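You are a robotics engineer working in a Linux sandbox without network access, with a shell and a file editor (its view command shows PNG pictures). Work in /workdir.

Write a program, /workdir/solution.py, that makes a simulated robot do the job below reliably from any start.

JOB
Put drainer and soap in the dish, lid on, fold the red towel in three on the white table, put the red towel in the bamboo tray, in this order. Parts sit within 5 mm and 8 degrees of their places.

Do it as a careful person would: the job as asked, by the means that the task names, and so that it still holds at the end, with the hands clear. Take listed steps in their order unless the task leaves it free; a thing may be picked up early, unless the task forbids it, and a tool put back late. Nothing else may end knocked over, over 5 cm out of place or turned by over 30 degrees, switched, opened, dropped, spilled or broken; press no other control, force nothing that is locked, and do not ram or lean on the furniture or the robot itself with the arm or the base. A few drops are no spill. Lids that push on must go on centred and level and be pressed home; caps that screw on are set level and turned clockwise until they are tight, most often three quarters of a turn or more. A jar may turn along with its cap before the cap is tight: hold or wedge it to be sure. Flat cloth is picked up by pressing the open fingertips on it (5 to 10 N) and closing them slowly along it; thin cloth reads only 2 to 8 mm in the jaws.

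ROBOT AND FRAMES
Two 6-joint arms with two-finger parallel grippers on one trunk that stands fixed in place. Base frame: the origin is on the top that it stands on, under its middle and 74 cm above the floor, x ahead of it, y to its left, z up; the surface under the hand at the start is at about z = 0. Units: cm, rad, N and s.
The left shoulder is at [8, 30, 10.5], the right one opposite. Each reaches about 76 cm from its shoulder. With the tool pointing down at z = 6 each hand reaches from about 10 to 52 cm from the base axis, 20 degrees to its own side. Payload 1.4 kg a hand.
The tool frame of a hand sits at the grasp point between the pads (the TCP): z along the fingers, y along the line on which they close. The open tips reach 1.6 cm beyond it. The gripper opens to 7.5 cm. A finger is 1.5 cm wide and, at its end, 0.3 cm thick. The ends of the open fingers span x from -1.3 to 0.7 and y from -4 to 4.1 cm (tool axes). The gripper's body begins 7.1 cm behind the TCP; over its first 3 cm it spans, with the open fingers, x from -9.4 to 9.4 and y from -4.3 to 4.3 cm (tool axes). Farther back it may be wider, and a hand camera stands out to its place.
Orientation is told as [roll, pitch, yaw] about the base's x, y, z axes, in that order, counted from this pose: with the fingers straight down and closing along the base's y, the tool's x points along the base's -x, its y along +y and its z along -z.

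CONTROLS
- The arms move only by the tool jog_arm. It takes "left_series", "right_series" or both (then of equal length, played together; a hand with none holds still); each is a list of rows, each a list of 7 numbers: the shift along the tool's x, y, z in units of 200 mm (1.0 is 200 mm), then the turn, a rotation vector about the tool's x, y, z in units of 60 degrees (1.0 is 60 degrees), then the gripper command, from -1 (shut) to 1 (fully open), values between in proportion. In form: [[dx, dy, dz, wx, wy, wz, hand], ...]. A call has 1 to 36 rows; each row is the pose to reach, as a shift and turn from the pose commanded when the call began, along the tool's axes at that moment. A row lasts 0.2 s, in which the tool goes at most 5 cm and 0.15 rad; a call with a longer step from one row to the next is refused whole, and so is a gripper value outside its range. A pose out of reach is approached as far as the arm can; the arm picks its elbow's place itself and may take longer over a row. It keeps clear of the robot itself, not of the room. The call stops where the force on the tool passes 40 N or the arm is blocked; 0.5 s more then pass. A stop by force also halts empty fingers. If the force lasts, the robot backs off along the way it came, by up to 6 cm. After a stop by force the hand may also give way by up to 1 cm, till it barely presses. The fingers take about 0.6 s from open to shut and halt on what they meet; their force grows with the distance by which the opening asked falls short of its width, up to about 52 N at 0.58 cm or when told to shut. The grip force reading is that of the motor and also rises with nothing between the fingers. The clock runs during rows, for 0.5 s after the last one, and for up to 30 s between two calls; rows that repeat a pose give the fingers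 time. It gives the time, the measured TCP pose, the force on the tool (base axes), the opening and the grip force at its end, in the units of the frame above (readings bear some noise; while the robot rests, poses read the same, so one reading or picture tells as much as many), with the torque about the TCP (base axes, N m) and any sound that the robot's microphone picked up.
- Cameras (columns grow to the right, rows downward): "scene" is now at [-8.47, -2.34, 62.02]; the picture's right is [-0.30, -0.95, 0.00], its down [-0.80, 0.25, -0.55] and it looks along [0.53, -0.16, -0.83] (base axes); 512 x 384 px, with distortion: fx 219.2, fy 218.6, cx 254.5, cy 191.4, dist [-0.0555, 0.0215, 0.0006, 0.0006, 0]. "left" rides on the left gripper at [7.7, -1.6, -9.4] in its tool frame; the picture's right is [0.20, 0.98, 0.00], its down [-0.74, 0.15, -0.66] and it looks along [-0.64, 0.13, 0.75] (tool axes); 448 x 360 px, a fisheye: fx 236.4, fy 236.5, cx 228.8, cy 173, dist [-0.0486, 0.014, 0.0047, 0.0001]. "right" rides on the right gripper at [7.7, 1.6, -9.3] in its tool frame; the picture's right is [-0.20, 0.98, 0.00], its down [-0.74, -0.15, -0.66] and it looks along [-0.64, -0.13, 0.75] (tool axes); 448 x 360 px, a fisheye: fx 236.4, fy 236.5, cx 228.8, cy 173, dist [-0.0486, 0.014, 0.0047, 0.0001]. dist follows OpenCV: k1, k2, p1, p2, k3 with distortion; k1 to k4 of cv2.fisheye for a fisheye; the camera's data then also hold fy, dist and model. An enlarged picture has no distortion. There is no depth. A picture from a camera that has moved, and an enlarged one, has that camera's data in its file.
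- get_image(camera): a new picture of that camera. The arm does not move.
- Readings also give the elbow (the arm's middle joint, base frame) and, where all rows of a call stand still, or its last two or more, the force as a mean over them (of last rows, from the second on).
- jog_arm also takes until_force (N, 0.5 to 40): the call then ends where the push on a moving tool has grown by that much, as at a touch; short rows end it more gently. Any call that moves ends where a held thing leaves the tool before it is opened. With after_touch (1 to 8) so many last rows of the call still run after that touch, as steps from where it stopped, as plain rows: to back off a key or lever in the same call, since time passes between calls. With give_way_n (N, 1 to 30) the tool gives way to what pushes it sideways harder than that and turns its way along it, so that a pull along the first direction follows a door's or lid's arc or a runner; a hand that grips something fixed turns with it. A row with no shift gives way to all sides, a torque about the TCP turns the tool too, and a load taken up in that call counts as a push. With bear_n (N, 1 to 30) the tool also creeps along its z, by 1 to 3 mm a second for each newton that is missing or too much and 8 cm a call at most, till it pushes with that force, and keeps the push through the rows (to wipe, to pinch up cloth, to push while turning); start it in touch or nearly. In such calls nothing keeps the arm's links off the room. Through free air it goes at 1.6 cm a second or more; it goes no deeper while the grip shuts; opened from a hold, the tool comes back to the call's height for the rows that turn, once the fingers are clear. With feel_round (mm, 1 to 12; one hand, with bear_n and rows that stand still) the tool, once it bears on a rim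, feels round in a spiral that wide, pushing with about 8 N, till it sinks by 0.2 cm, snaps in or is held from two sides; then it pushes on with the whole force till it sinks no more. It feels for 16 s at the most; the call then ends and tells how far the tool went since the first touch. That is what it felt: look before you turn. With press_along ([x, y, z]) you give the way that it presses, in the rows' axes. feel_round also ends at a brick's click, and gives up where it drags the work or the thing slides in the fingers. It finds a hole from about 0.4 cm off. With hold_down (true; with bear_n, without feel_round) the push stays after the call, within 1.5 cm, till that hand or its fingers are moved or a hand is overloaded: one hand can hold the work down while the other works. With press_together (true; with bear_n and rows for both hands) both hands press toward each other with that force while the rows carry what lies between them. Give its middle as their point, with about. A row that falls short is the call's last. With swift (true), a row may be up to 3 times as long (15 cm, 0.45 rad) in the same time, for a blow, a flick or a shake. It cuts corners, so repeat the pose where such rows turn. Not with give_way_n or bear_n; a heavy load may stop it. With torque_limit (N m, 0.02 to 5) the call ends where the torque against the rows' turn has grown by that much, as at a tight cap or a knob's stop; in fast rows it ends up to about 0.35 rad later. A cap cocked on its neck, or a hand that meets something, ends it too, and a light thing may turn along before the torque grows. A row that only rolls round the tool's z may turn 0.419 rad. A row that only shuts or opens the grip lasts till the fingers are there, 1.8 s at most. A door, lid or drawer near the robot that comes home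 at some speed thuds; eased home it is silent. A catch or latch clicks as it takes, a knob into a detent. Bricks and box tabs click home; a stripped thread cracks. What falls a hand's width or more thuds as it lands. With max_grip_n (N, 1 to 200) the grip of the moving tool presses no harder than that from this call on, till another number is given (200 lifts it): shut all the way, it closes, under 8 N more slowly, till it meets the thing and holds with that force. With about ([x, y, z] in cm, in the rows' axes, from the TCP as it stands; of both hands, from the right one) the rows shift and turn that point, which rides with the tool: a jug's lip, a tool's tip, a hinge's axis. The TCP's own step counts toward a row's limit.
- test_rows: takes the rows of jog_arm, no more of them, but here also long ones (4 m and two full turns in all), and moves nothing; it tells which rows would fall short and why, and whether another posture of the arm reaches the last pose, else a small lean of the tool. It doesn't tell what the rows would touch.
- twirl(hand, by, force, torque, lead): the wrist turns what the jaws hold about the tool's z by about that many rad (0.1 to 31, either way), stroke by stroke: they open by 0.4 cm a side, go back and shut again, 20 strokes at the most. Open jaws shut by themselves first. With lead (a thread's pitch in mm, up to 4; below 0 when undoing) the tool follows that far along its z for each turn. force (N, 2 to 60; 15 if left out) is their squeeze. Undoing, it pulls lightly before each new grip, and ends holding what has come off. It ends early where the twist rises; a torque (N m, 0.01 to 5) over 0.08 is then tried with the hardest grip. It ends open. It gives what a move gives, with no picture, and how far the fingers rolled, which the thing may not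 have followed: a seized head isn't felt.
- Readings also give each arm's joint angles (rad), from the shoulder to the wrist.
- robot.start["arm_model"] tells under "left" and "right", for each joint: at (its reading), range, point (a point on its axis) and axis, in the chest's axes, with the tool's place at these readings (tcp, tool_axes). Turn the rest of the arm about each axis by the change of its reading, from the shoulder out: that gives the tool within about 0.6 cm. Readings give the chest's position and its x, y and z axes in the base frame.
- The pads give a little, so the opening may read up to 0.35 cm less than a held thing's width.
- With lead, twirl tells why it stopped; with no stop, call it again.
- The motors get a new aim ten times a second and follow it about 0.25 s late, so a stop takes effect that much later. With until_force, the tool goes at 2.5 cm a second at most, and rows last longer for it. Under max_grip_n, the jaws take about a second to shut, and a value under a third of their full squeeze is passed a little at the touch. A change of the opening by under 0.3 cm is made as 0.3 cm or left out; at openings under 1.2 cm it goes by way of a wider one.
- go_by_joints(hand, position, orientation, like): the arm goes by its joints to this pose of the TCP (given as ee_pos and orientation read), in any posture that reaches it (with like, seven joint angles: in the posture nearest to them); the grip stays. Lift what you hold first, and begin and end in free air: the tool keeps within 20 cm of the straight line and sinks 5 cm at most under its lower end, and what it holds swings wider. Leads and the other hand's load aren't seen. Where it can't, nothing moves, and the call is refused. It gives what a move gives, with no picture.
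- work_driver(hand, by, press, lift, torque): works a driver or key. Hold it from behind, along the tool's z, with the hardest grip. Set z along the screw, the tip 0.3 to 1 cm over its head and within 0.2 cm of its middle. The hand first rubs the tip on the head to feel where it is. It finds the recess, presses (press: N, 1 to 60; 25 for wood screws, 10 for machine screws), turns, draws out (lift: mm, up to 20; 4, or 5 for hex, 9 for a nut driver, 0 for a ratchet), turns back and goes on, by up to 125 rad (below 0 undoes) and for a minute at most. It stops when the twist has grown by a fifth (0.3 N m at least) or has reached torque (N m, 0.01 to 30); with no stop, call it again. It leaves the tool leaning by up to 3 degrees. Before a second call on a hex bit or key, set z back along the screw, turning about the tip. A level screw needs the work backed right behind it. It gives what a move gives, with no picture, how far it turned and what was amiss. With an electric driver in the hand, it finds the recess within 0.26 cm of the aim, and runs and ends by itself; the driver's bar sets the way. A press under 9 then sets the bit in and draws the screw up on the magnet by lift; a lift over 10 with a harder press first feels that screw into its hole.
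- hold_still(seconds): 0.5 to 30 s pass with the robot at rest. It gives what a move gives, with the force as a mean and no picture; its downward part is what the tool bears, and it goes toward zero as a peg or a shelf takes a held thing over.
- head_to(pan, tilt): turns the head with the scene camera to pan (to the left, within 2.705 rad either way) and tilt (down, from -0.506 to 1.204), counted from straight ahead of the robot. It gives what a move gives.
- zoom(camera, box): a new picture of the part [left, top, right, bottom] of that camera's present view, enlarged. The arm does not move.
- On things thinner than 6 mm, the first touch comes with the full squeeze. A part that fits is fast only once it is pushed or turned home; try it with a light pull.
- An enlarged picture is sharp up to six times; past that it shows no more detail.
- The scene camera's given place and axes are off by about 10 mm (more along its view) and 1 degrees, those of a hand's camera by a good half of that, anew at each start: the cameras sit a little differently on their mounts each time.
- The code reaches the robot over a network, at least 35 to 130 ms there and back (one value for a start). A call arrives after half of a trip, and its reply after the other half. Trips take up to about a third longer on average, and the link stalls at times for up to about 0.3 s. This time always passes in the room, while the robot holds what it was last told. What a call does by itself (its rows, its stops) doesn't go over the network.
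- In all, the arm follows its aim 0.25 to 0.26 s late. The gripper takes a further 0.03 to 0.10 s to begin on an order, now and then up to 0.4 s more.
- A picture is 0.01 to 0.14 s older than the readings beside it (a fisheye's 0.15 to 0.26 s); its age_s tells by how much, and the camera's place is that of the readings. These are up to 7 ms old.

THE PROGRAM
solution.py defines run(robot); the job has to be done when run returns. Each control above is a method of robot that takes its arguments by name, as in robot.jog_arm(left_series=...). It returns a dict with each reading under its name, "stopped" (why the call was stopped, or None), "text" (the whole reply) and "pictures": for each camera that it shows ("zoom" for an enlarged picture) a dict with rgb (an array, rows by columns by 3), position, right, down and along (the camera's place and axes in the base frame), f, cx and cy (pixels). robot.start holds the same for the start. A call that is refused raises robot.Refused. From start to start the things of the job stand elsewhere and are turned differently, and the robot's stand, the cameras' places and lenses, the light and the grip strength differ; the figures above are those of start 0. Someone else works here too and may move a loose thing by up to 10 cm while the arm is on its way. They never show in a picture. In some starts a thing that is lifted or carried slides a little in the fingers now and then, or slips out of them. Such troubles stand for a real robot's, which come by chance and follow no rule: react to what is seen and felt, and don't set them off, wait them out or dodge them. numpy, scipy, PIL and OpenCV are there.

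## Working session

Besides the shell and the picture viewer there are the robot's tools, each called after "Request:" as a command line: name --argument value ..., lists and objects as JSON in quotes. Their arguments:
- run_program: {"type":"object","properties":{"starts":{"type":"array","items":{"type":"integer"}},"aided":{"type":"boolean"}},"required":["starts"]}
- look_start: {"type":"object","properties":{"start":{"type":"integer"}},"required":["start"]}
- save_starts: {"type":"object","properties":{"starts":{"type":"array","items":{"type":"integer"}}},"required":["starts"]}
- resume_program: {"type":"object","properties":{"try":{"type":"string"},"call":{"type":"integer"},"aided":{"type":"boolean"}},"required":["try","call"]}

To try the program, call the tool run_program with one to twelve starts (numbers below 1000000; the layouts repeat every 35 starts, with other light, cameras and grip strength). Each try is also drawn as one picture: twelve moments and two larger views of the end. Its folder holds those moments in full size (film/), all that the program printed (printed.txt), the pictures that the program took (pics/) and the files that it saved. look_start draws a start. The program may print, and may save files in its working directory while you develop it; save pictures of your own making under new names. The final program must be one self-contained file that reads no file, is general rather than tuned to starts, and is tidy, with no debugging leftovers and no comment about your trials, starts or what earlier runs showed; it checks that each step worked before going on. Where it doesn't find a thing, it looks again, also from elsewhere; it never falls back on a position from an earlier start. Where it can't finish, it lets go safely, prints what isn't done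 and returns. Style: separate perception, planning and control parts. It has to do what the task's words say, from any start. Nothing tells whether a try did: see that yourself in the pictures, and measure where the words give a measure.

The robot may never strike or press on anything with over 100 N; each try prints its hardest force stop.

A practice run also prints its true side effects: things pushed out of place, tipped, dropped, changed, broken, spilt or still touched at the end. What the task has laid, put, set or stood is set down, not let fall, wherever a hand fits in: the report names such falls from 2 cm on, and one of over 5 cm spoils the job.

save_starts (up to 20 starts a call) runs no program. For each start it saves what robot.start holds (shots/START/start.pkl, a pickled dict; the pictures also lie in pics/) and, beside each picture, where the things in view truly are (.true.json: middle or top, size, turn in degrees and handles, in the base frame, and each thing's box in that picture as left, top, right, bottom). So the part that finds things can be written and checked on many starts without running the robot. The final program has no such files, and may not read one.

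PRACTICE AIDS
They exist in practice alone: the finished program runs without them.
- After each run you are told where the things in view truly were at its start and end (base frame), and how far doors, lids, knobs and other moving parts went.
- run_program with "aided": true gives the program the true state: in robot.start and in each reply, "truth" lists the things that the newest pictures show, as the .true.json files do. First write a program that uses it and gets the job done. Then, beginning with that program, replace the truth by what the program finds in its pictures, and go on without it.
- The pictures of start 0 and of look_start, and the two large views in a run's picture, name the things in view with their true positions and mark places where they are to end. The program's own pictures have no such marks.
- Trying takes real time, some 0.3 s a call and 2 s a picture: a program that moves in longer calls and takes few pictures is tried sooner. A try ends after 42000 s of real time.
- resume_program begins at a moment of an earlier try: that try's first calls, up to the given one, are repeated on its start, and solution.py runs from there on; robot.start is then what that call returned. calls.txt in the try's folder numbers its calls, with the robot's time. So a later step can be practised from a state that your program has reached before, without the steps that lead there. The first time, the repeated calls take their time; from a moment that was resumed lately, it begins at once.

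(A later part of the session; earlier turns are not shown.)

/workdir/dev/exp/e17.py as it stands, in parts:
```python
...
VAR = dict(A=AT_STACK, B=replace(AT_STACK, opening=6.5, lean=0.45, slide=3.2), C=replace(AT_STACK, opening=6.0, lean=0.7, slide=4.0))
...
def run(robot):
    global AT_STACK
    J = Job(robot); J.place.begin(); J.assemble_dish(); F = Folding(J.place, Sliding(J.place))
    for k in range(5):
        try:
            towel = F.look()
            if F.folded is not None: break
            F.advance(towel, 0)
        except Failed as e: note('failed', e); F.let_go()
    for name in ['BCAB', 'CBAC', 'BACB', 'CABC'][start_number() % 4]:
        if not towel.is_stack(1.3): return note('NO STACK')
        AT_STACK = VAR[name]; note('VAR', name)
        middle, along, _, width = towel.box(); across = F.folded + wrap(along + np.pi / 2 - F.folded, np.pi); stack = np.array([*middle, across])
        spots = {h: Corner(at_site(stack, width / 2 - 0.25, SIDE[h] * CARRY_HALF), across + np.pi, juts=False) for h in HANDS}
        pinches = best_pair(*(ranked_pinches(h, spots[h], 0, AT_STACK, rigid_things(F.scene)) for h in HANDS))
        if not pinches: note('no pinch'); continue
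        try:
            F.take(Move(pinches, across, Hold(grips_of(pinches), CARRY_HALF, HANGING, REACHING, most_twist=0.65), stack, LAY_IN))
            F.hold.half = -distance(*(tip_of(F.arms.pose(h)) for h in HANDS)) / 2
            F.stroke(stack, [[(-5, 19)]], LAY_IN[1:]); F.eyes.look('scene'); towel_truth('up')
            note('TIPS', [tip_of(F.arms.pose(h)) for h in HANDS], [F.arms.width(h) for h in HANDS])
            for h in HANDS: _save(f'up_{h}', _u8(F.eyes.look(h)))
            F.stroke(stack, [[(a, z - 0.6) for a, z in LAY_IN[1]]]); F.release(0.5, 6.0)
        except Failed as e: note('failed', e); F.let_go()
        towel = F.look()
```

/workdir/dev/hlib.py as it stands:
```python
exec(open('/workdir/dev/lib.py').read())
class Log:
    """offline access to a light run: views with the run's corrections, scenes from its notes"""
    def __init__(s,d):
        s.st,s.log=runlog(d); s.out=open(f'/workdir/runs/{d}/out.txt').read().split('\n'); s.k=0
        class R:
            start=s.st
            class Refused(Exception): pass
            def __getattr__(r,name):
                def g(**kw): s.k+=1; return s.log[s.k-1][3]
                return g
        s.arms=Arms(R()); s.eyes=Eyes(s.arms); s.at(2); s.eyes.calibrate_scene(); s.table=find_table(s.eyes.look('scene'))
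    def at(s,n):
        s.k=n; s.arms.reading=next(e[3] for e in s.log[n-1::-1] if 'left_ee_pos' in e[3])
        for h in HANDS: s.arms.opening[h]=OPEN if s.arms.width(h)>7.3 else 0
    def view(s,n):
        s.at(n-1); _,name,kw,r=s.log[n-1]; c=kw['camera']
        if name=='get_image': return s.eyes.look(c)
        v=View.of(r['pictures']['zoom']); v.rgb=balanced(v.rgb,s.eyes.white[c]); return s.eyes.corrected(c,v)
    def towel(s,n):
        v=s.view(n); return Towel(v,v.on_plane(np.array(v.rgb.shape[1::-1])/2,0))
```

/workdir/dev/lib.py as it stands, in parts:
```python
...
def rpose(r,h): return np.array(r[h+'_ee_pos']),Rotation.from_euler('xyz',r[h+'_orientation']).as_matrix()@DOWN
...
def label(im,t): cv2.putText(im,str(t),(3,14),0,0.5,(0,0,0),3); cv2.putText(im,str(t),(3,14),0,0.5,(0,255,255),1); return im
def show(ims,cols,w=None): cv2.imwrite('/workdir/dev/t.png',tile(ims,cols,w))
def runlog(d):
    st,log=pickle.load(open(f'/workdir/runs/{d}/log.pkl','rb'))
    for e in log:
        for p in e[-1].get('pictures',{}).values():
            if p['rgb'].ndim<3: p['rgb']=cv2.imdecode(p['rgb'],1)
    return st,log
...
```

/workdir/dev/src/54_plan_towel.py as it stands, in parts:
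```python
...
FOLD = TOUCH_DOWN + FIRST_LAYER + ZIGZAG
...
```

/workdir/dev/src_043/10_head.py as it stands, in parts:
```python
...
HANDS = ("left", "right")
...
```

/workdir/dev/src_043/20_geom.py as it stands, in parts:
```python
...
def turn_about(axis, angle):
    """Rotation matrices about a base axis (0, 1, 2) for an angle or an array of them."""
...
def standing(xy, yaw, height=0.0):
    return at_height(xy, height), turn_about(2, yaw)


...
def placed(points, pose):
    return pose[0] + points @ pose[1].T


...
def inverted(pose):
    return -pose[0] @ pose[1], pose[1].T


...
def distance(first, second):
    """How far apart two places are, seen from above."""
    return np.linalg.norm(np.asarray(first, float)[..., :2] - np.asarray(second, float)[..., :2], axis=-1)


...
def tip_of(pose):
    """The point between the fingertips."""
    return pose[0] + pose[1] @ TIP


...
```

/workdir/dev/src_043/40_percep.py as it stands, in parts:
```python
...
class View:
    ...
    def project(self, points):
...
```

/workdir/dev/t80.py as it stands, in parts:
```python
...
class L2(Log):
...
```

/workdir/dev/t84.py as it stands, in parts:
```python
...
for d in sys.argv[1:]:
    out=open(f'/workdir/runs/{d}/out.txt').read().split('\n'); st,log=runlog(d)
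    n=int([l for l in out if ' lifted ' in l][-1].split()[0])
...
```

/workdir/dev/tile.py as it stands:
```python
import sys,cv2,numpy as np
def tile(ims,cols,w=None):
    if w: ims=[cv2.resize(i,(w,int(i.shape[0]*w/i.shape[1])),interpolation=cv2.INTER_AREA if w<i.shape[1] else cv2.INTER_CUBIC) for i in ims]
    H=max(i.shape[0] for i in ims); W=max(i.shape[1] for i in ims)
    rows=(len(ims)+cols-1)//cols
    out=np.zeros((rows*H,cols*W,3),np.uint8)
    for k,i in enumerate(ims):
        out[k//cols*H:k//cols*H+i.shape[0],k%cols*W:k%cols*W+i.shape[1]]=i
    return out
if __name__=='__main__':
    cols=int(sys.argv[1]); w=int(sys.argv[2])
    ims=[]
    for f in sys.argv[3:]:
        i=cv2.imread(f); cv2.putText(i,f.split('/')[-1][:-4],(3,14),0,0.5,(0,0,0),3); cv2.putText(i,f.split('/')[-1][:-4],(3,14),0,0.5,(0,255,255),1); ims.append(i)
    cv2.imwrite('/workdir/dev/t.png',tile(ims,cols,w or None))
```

```bash
cd /workdir/dev; cat > t88.py <<'E'
exec(open('lib.py').read())
import ast
rows=[]
for d in sorted(glob.glob('/workdir/runs/'+sys.argv[1]+'_start*')):
    out=open(d+'/out.txt').read().split('\n'); cur=None; last=None; k=0
    for l in out:
        if ' VAR ' in l: cur=dict(v=l.split()[-1],s=d[-3:],k=k,ev=[],b=last); k+=1; rows.append(cur)
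        elif ' T look ' in l:
            C=np.array(ast.literal_eval(l.split()[4])); w=sorted([(-(C[a,1]+C[b,1]),distance(C[a],C[b])) for a,b in ((0,3),(1,2))]); last=np.array([x[1] for x in w])
            if cur: cur['a']=last; cur=None
        elif cur:
            if ' lifted ' in l: cur['ev'].append(l.split()[-1].replace('left','l').replace('right','r'))
            if 'force on the tool' in l: cur['ev'].append('STOP@'+l.split()[0])
            if ' missed [l' in l or ' missed [r' in l: cur['ev'].append('miss')
            if ' coax' in l: cur['ev'].append('c')
            if 'no pinch' in l or ' failed ' in l: cur['ev'].append(' '.join(l.split()[2:7]))
for r in sorted(rows,key=lambda r:(r['v'],r['k'])): print(r['v'],r['k'],r['s'],r['b'].round(1),(r.get('a',r['b'])-r['b']).round(1),' '.join(r['ev']).replace('c c','cc')[:130])
E
python3 t88.py 044; grep -h PARTS ../runs/044_start*/out.txt | cut -d' ' -f4; sed -n '/ towel /,$p' ../runs/044_start479/out.txt | grep -v found | cut -c1-150 | grep -E 'towel|VAR|!|failed' | head -20
```

```text
A 1 455 [17.1 21.3] [ 0.1 -2.8] cc c {l:0.90,r:0.95}
A 1 458 [15.4 15.7] [0.5 0.3] cc {l:0.80,r:0.87}
A 1 475 [22.  14.5] [-2.9  1.1] {l:0.80,r:0.80}
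A 1 478 [12.2 15. ] [1.1 0. ] {l:0.97,r:0.85}
A 1 482 [15.1 10.3] [0.6 0.5] {l:1.04,r:1.16}
A 2 456 [15.1 14.2] [ 0.3 -0.2] {l:0.83,r:0.97}
A 2 457 [14.6 14.3] [-0.  -0.1] {l:0.90,r:1.01}
A 2 480 [16.8 22. ] [ 0.3 -2.3] {l:0.83,r:0.74} {r:0.72} {r:0.75}
A 2 485 [14.8 17. ] [ 0.3 -0.1] c {l:1.06,r:1.03}
B 0 456 [13.6 16.7] [ 3.4 -0. ] cc cc {l:0.81,r:0.81}
B 0 458 [16.7 15.8] [-1.3 -0. ] cc cc c {l:0.47,r:0.57} cc cc c {l:0.57,r:0.59} cc cc {l:0.74,r:0.65}
B 0 476 [16.7 15.9] [4.8 0.6] cc cc c STOP@172 miss {l:0.53,r:0.00} cc cc cc cc {l:0.55,r:0.79} cc c {l:0.50}
B 0 478 [16.2 17.2] [-4.  -2.2] cc cc c {l:0.68,r:0.70} cc cc c {l:0.73,r:0.72} cc cc {l:0.62,r:0.72}
B 0 480 [16.7 12.9] [0.5 1.7] cc cc {l:0.77,r:0.94}
B 0 482 [15.  11.5] [ 0.1 -1.2] cc cc {l:0.90,r:1.20}
B 1 457 [15.1 12.9] [-0.5  1.4] c {l:0.87,r:0.81}
B 1 485 [15.3 16.9] [-0.5  0.2] cc cc {l:0.53,r:0.74} cc cc {l:0.55,r:0.77} {l:0.60}
B 2 455 [17.2 18.5] [-0.7  5.2] cc cc STOP@240 miss {l:0.90,r:0.38} cc cc STOP@253 miss {r:0.40} cc cc STOP@265 {r:0.35}
B 2 475 [19.1 15.6] [-1.1 -1.8] {l:0.80,r:0.72} {r:0.65} {r:1.03}
B 3 456 [15.4 14. ] [-0.3  0.3] cc cc {l:0.91,r:0.99}
B 3 458 [16. 14.] [ 1.6 -0.4] cc cc STOP@323 miss {l:0.00,r:0.86} cc cc {l:0.00} cc cc STOP@348 {l:0.00} failed the fingers get no
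B 3 478 [12.  12.4] [0.6 3.5] cc cc {l:1.00,r:0.87}
B 3 480 [17.1 19.7] [ 0.3 -1.7] cc {l:0.83,r:0.72} cc cc {r:0.86}
B 3 482 [16.8 11.8] [-1.6 -1.9] cc cc {l:0.90,r:1.08}
C 0 455 [15.5 16.1] [1.6 5.2] {l:0.80,r:0.70} {r:0.65} {r:0.53}
C 0 457 [15.2 10.6] [-0.2  2.3] c {l:0.81,r:0.78}
C 0 475 [16.4 15. ] [ 5.6 -0.5] STOP@160 cc cc cc cc {l:0.68,r:0.57} STOP@178 cc cc cc cc miss {l:0.68,r:0.61} STOP@196 cc cc cc cc {l:0.42,r:0.53}
C 0 477 [16.8 16.8] [0.1 4.8] STOP@177 cc cc cc c {l:0.45,r:0.56} miss {l:0.56,r:0.49} STOP@204 cc cc cc cc {l:0.49,r:0.45}
C 0 479 [14.7 14.4] [-5.8 -0.5] STOP@196 cc cc cc cc {l:0.83,r:0.40} STOP@213 cc cc miss {r:0.00} STOP@225 cc cc {r:0.23} failed the towel has slipped
C 0 485 [16.4 16.7] [-1.1  0.2] STOP@148 cc cc cc cc STOP@158 miss {l:0.50,r:0.00} STOP@166 cc cc cc cc miss {l:0.55,r:0.00} failed the towel is not
C 1 456 [17.  16.6] [-2.  -2.5] STOP@183 cc cc cc cc miss {l:0.31,r:0.39} STOP@197 STOP@201 cc cc cc c {l:0.55,r:0.78} STOP@217 cc cc {l:0.59}
C 1 476 [21.5 16.5] [ 1.4 -2.4] STOP@223 cc cc cc cc miss {l:0.46,r:0.36} STOP@241 cc cc cc cc miss {l:0.43,r:0.48} STOP@259 cc cc cc cc {l:0.43,r:0.65}
C 1 480 [17.3 14.7] [-0.5  7.3] STOP@221 cc cc cc cc miss {l:0.56,r:0.51} cc cc STOP@245 miss {l:0.77,r:0.45} STOP@252 cc cc {r:0.42}
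C 2 458 [15.9 16. ] [ 0.1 -2. ] STOP@255 cc cc cc cc miss {l:0.00,r:0.44} STOP@273 cc cc cc cc miss {l:0.00,r:0.44} STOP@291 cc cc cc cc {l:0.00,r:0.44} failed th
C 2 478 [13.4 15. ] [-1.4 -2.6] STOP@278 cc cc cc cc miss {l:0.88,r:0.75} failed the towel is not
C 2 482 [15.7 10.8] [1.1 1. ] STOP@274 cc cc cc cc miss {l:0.80,r:0.80} STOP@291 cc cc {r:0.82}
C 3 455 [16.5 23.6] [2.3 3. ] STOP@286 cc cc cc cc miss {l:0.75,r:0.35} STOP@304 cc cc cc cc miss {l:0.35,r:0.38} STOP@322 cc cc cc cc {l:0.42,r:0.33}
C 3 457 [14.6 14.3] [1.3 0.3] c {l:0.99,r:0.99}
C 3 475 [18.  13.8] [-0.9  0.1] {l:0.57,r:0.84} {l:0.61} {l:0.87}
C 3 485 [15.1 16.9] [-0.9 -0.1] STOP@272 cc cc cc cc miss {l:0.82,r:0.00} STOP@289 cc cc miss {r:0.00} STOP@301 cc cc {r:0.00} failed the fingers get no
[[-0.19,0.11,0.65,0.00,0],[-0.16,0.25,1.95,0.00,0],[-0.05,0.08,0.55,0.00,0]]
[[-0.04,0.09,0.65,0.00,0],[0.07,-0.19,1.95,1.00,0],[-0.02,-0.22,0.55,0.00,0]]
[[-0.01,-0.10,0.65,0.00,0],[0.09,-0.11,1.95,0.00,0],[0.19,-0.21,0.55,0.00,0]]
[[0.00,0.00,0.65,0.00,0],[-0.06,-0.31,1.95,0.00,0],[-0.19,-0.12,0.55,0.00,0]]
[[-0.04,0.09,0.65,1.00,0],[-0.09,-0.04,1.95,-1.00,0],[0.04,-0.09,0.55,0.00,0]]
[[-0.16,0.23,0.65,-1.00,0],[-0.20,0.04,1.95,-1.00,0],[0.12,0.08,0.55,0.00,0]]
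[[-0.09,-0.04,0.65,-1.00,0],[0.12,0.26,1.95,1.00,0],[-0.13,0.06,0.55,1.00,0]]
[[0.12,-0.07,0.65,-1.00,0],[0.00,0.00,1.95,0.00,0],[0.19,0.04,0.55,0.00,0]]
[[0.14,-0.00,0.65,1.00,0],[0.21,-0.08,1.95,1.00,0],[0.21,-0.08,0.55,0.00,0]]
[[-0.12,-0.19,0.65,1.00,0],[0.03,0.14,1.95,3.00,0],[0.17,0.10,0.55,0.00,0]]
[[-0.13,0.06,0.65,0.00,0],[-0.07,-0.35,1.95,0.00,0],[-0.15,-0.17,0.55,0.00,0]]
[[-0.28,-0.00,0.65,0.00,0],[-0.28,-0.00,1.95,-1.00,0],[-0.21,-0.07,0.55,1.00,0]]
127 114s/258 towel [[31.55,-13.25],0.00,33.88,20.50] 445.25 0 False
145 136s/301 towel [[31.55,-13.25],0.00,33.88,20.50] 445.28 0 False
164 184s/486 towel [[29.92,1.26],1.74,31.56,29.07] 845.03 3 False
189 239s/733 towel [[42.77,-3.53],1.73,31.82,17.98] 507.59 0 True
189 239s/733 VAR C
196 252s/754 ! jog_arm stopped in row 8 (right hand): the force on the tool passed its limit at 46 N (the readings are from after the 
213 269s/867 ! jog_arm stopped in row 8 (right hand): the force on the tool passed its limit at 47 N (the readings are from after the 
221 277s/916 ! jog_arm stopped in row 4 (right hand): the held thing left the tool; the commanded pose is now the measured one 
225 283s/958 ! jog_arm stopped in row 8 (right hand): the force on the tool passed its limit at 40 N (the readings are from after the 
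233 294s/1045 ! jog_arm stopped in row 10 (right hand): the held thing left the tool; the commanded pose is now the measured one 
233 294s/1045 failed the towel has slipped or caught
244 316s/1157 towel [[20.81,8.38],2.54,19.58,17.93] 260.34 0 False
```

```bash
cd /workdir/dev
cat > t89.py <<'E'
exec(open('t80.py').read().split("if __name__")[0])
ims=[]
for d in sorted(sum([glob.glob('/workdir/runs/'+r+'_start*') for r in sys.argv[1:]],[])):
    d=os.path.basename(d); out=open(f'/workdir/runs/{d}/out.txt').read().split('\n')
    i=next((i for i,l in enumerate(out) if ' touch down ' in l),None)
    if i is None: continue
    L=L2(d); j=next(j for j in range(i,len(out)) if ' towel [' in out[j]); n=int(out[j].split()[0]); v=L.view(n); im=cv2.imread(f'/workdir/runs/{d}/{n:03d}_towel.jpg')
    site=np.array(ast.literal_eval([l for l in out[:j] if ' lower edge ' in l][-1].split()[5])); s=''
    loc=lambda P:placed(np.array(P),inverted(standing(site,site[2])))
    if ' T look' in out[j+1]:
        C=np.array(ast.literal_eval(out[j+1].split()[4]))
        for k,p in enumerate(v.project(C)): cv2.circle(im,tuple(p.astype(int).tolist()),7,(255,255,255),1)
        P=loc(C); P=P[np.argsort(-(P[:,0]>7).astype(int)*100-P[:,1])]; s=' '.join('(%.1f %.1f %.1f)'%tuple(p) for p in P)
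    m=int([l for l in out[:j] if ' lower edge ' in l][-1].split()[0]); r=L.log[m+1][3]
    print(d[-3:],[l for l in out[:i] if ' lifted ' in l][-1].split()[-1],s,'|',*['%.1f %.1f z%s'%(*loc(tip_of(rpose(r,h)))[[0,2]],(turn_about(2,-site[2])@rpose(r,h)[1][:,2])[:2].round(2)) for h in HANDS])
    ims.append(label(im,d[-3:]))
show(ims,6,320)
E
python3 t89.py 044 042
```

```text
421 {left:0.37,right:0.42} (14.9 13.3 0.3) (14.0 -15.0 1.7) (-0.1 14.6 0.3) (0.0 -14.9 0.3) | 12.5 3.3 z[ 0.02 -0.01] 11.9 3.0 z[-0.01  0.1 ]
422 {left:0.39,right:0.37} (16.9 13.6 0.3) (16.4 -14.4 0.3) (0.2 14.6 0.3) (0.1 -15.0 0.5) | 12.6 3.3 z[ 0.03 -0.01] 11.9 2.9 z[-0.    0.09]
423 {left:0.38,right:0.40} (17.4 13.4 0.6) (17.5 -14.3 0.3) (0.1 14.7 0.4) (0.1 -14.8 0.3) | 12.5 3.4 z[ 0.03 -0.01] 12.5 3.3 z[0.03 0.1 ]
426 {left:0.30,right:0.40} (16.1 14.4 1.8) (15.0 -14.4 3.2) (-0.1 14.6 0.3) (-0.0 -14.8 0.3) | 12.5 3.2 z[ 0.02 -0.03] 12.1 3.0 z[-0.    0.13]
445 {left:0.37,right:0.53} (16.1 14.7 0.4) (16.9 -14.3 0.6) (1.5 14.8 0.3) (1.6 -14.9 0.3) | 12.5 3.2 z[ 0.02 -0.29] 12.2 3.1 z[ 0.   -0.01]
446 {left:0.38,right:0.36} (17.7 14.4 0.6) (16.7 -14.7 0.3) (0.1 14.5 0.5) (0.0 -14.9 0.9) | 12.4 2.9 z[0.02 0.18] 12.6 3.8 z[0.02 0.59]
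455 {left:0.40,right:0.40} (15.5 14.6 0.7) (16.2 -14.7 0.6) (-0.0 14.8 0.4) (0.0 -14.8 0.3) | 12.3 3.3 z[ 0.03 -0.09] 12.3 3.1 z[ 0.02 -0.01]
456 {left:0.27,right:0.41} (13.7 14.5 1.7) (16.6 -14.2 0.8) (0.1 14.8 0.3) (-0.1 -14.9 0.3) | 12.3 3.2 z[ 0.02 -0.12] 12.4 3.2 z[0.03 0.03]
457 {left:0.39,right:0.39} (17.1 13.1 0.3) (12.4 -15.1 1.9) (1.9 14.5 0.3) (1.8 -14.9 0.3) | 12.2 3.2 z[ 0.02 -0.01] 11.8 2.9 z[-0.01  0.1 ]
458 {left:0.40,right:0.42} (16.6 14.4 0.3) (16.3 -14.6 0.5) (-0.1 14.8 0.3) (0.5 -14.9 0.3) | 12.2 3.1 z[0.02 0.  ] 12.3 3.4 z[0.03 0.  ]
475 {left:0.42,right:0.38} (16.5 14.1 0.3) (14.5 -14.6 3.4) (0.1 15.0 0.3) (-0.5 -14.6 0.3) | 12.3 3.2 z[0.02 0.  ] 12.0 3.2 z[0.02 0.1 ]
476 {left:0.38,right:0.41} (16.8 14.1 1.8) (15.8 -14.6 2.5) (0.1 14.6 0.3) (-0.1 -14.6 0.3) | 12.4 3.3 z[0.03 0.  ] 12.2 3.1 z[ 0.01 -0.01]
477 {left:0.32,right:0.38} (16.8 14.8 0.3) (17.0 -14.1 0.3) (0.1 14.7 0.3) (0.2 -14.9 0.3) | 12.0 3.1 z[ 0.01 -0.11] 12.5 3.1 z[ 0.02 -0.  ]
478 {left:0.40,right:0.31} (15.9 15.4 1.3) (17.2 -13.6 1.4) (-0.4 14.5 1.4) (0.1 -14.8 0.7) | 12.3 2.9 z[ 0.02 -0.02] 11.8 3.1 z[0.01 0.22]
479 {left:0.27,right:0.39} (16.4 13.5 1.7) (16.2 -14.8 0.5) (1.8 14.7 0.3) (1.8 -14.7 0.3) | 12.3 3.2 z[0.03 0.  ] 12.4 3.3 z[ 0.02 -0.  ]
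480 {left:0.42,right:0.26} (16.6 14.5 0.8) (14.0 -14.6 1.6) (-0.1 15.0 0.3) (1.2 -12.8 0.3) | 12.2 3.2 z[ 0.03 -0.  ] 11.8 3.1 z[0.01 0.22]
482 {left:0.36,right:0.36} (15.0 14.3 3.2) (14.7 -14.7 0.7) (0.1 13.7 0.8) (3.2 -13.8 0.3) | 12.1 3.0 z[0.01 0.  ] 12.2 3.2 z[0.02 0.11]
485 {left:0.38,right:0.41} (16.4 13.8 0.3) (16.7 -14.5 0.4) (0.1 14.8 0.3) (0.0 -14.8 0.3) | 12.3 3.1 z[0.02 0.01] 12.1 3.2 z[0.02 0.01]
```

View /workdir/dev/t.png

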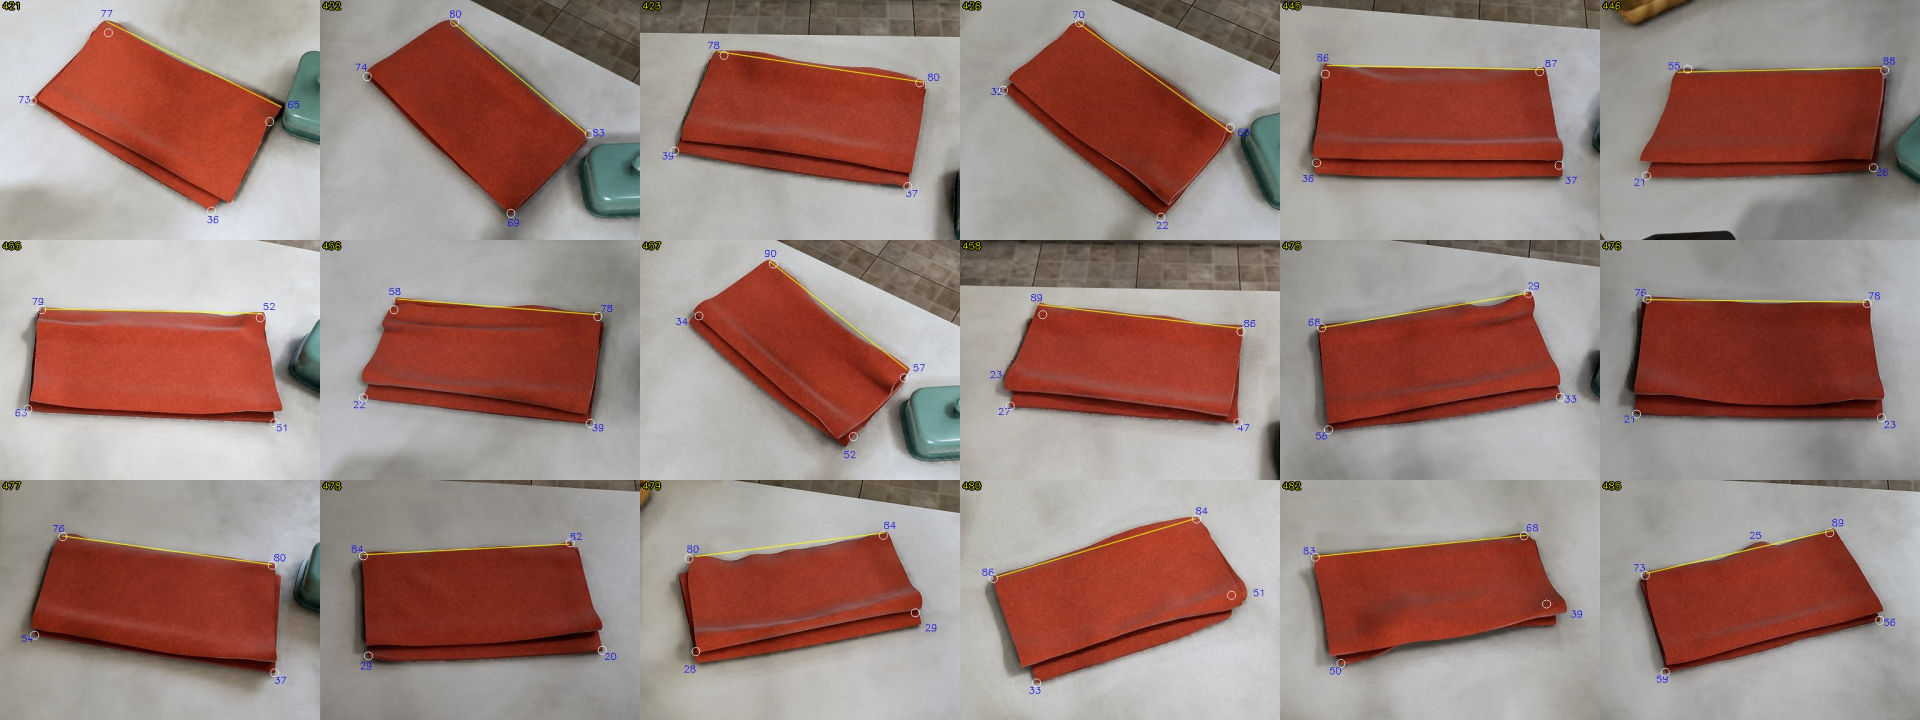

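```bash
cd /workdir/dev && cat final.py && ls src && wc -l src/*
```

```text
import glob,re,subprocess
text=''.join(open(f).read() for f in sorted(glob.glob('/workdir/dev/src/*.py')))
lines=[l for l in text.split('\n') if not re.match(r'\s*(note|keep_fit|keep_towel|keep_hands|keep_scene)\(',l)]
for k,l in enumerate(lines):
    if l.strip()=='except Failed as reason:' and 'reason' not in lines[k+1]: lines[k]=l.replace(' as reason','')
text=re.sub(r'\n{4,}','\n\n\n','\n'.join(lines))
open('/workdir/solution.py','w').write(text); subprocess.run('python3 -m py_compile /workdir/solution.py',shell=True)
print(len(text.split('\n')),'lines;',sum(len(l)>120 for l in text.split('\n')),'over 120')
10_head.py
20_geom.py
30_control.py
40_percep.py
42_things.py
44_scene.py
45_towel.py
50_plan.py
52_plan_parts.py
54_plan_towel.py
56_plan_tray.py
60_job.py
62_job_towel.py
70_run.py
    24 src/10_head.py
   280 src/20_geom.py
   164 src/30_control.py
   291 src/40_percep.py
   192 src/42_things.py
   166 src/44_scene.py
   212 src/45_towel.py
   108 src/50_plan.py
   216 src/52_plan_parts.py
   368 src/54_plan_towel.py
   175 src/56_plan_tray.py
   321 src/60_job.py
   281 src/62_job_towel.py
    63 src/70_run.py
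  2861 total
```

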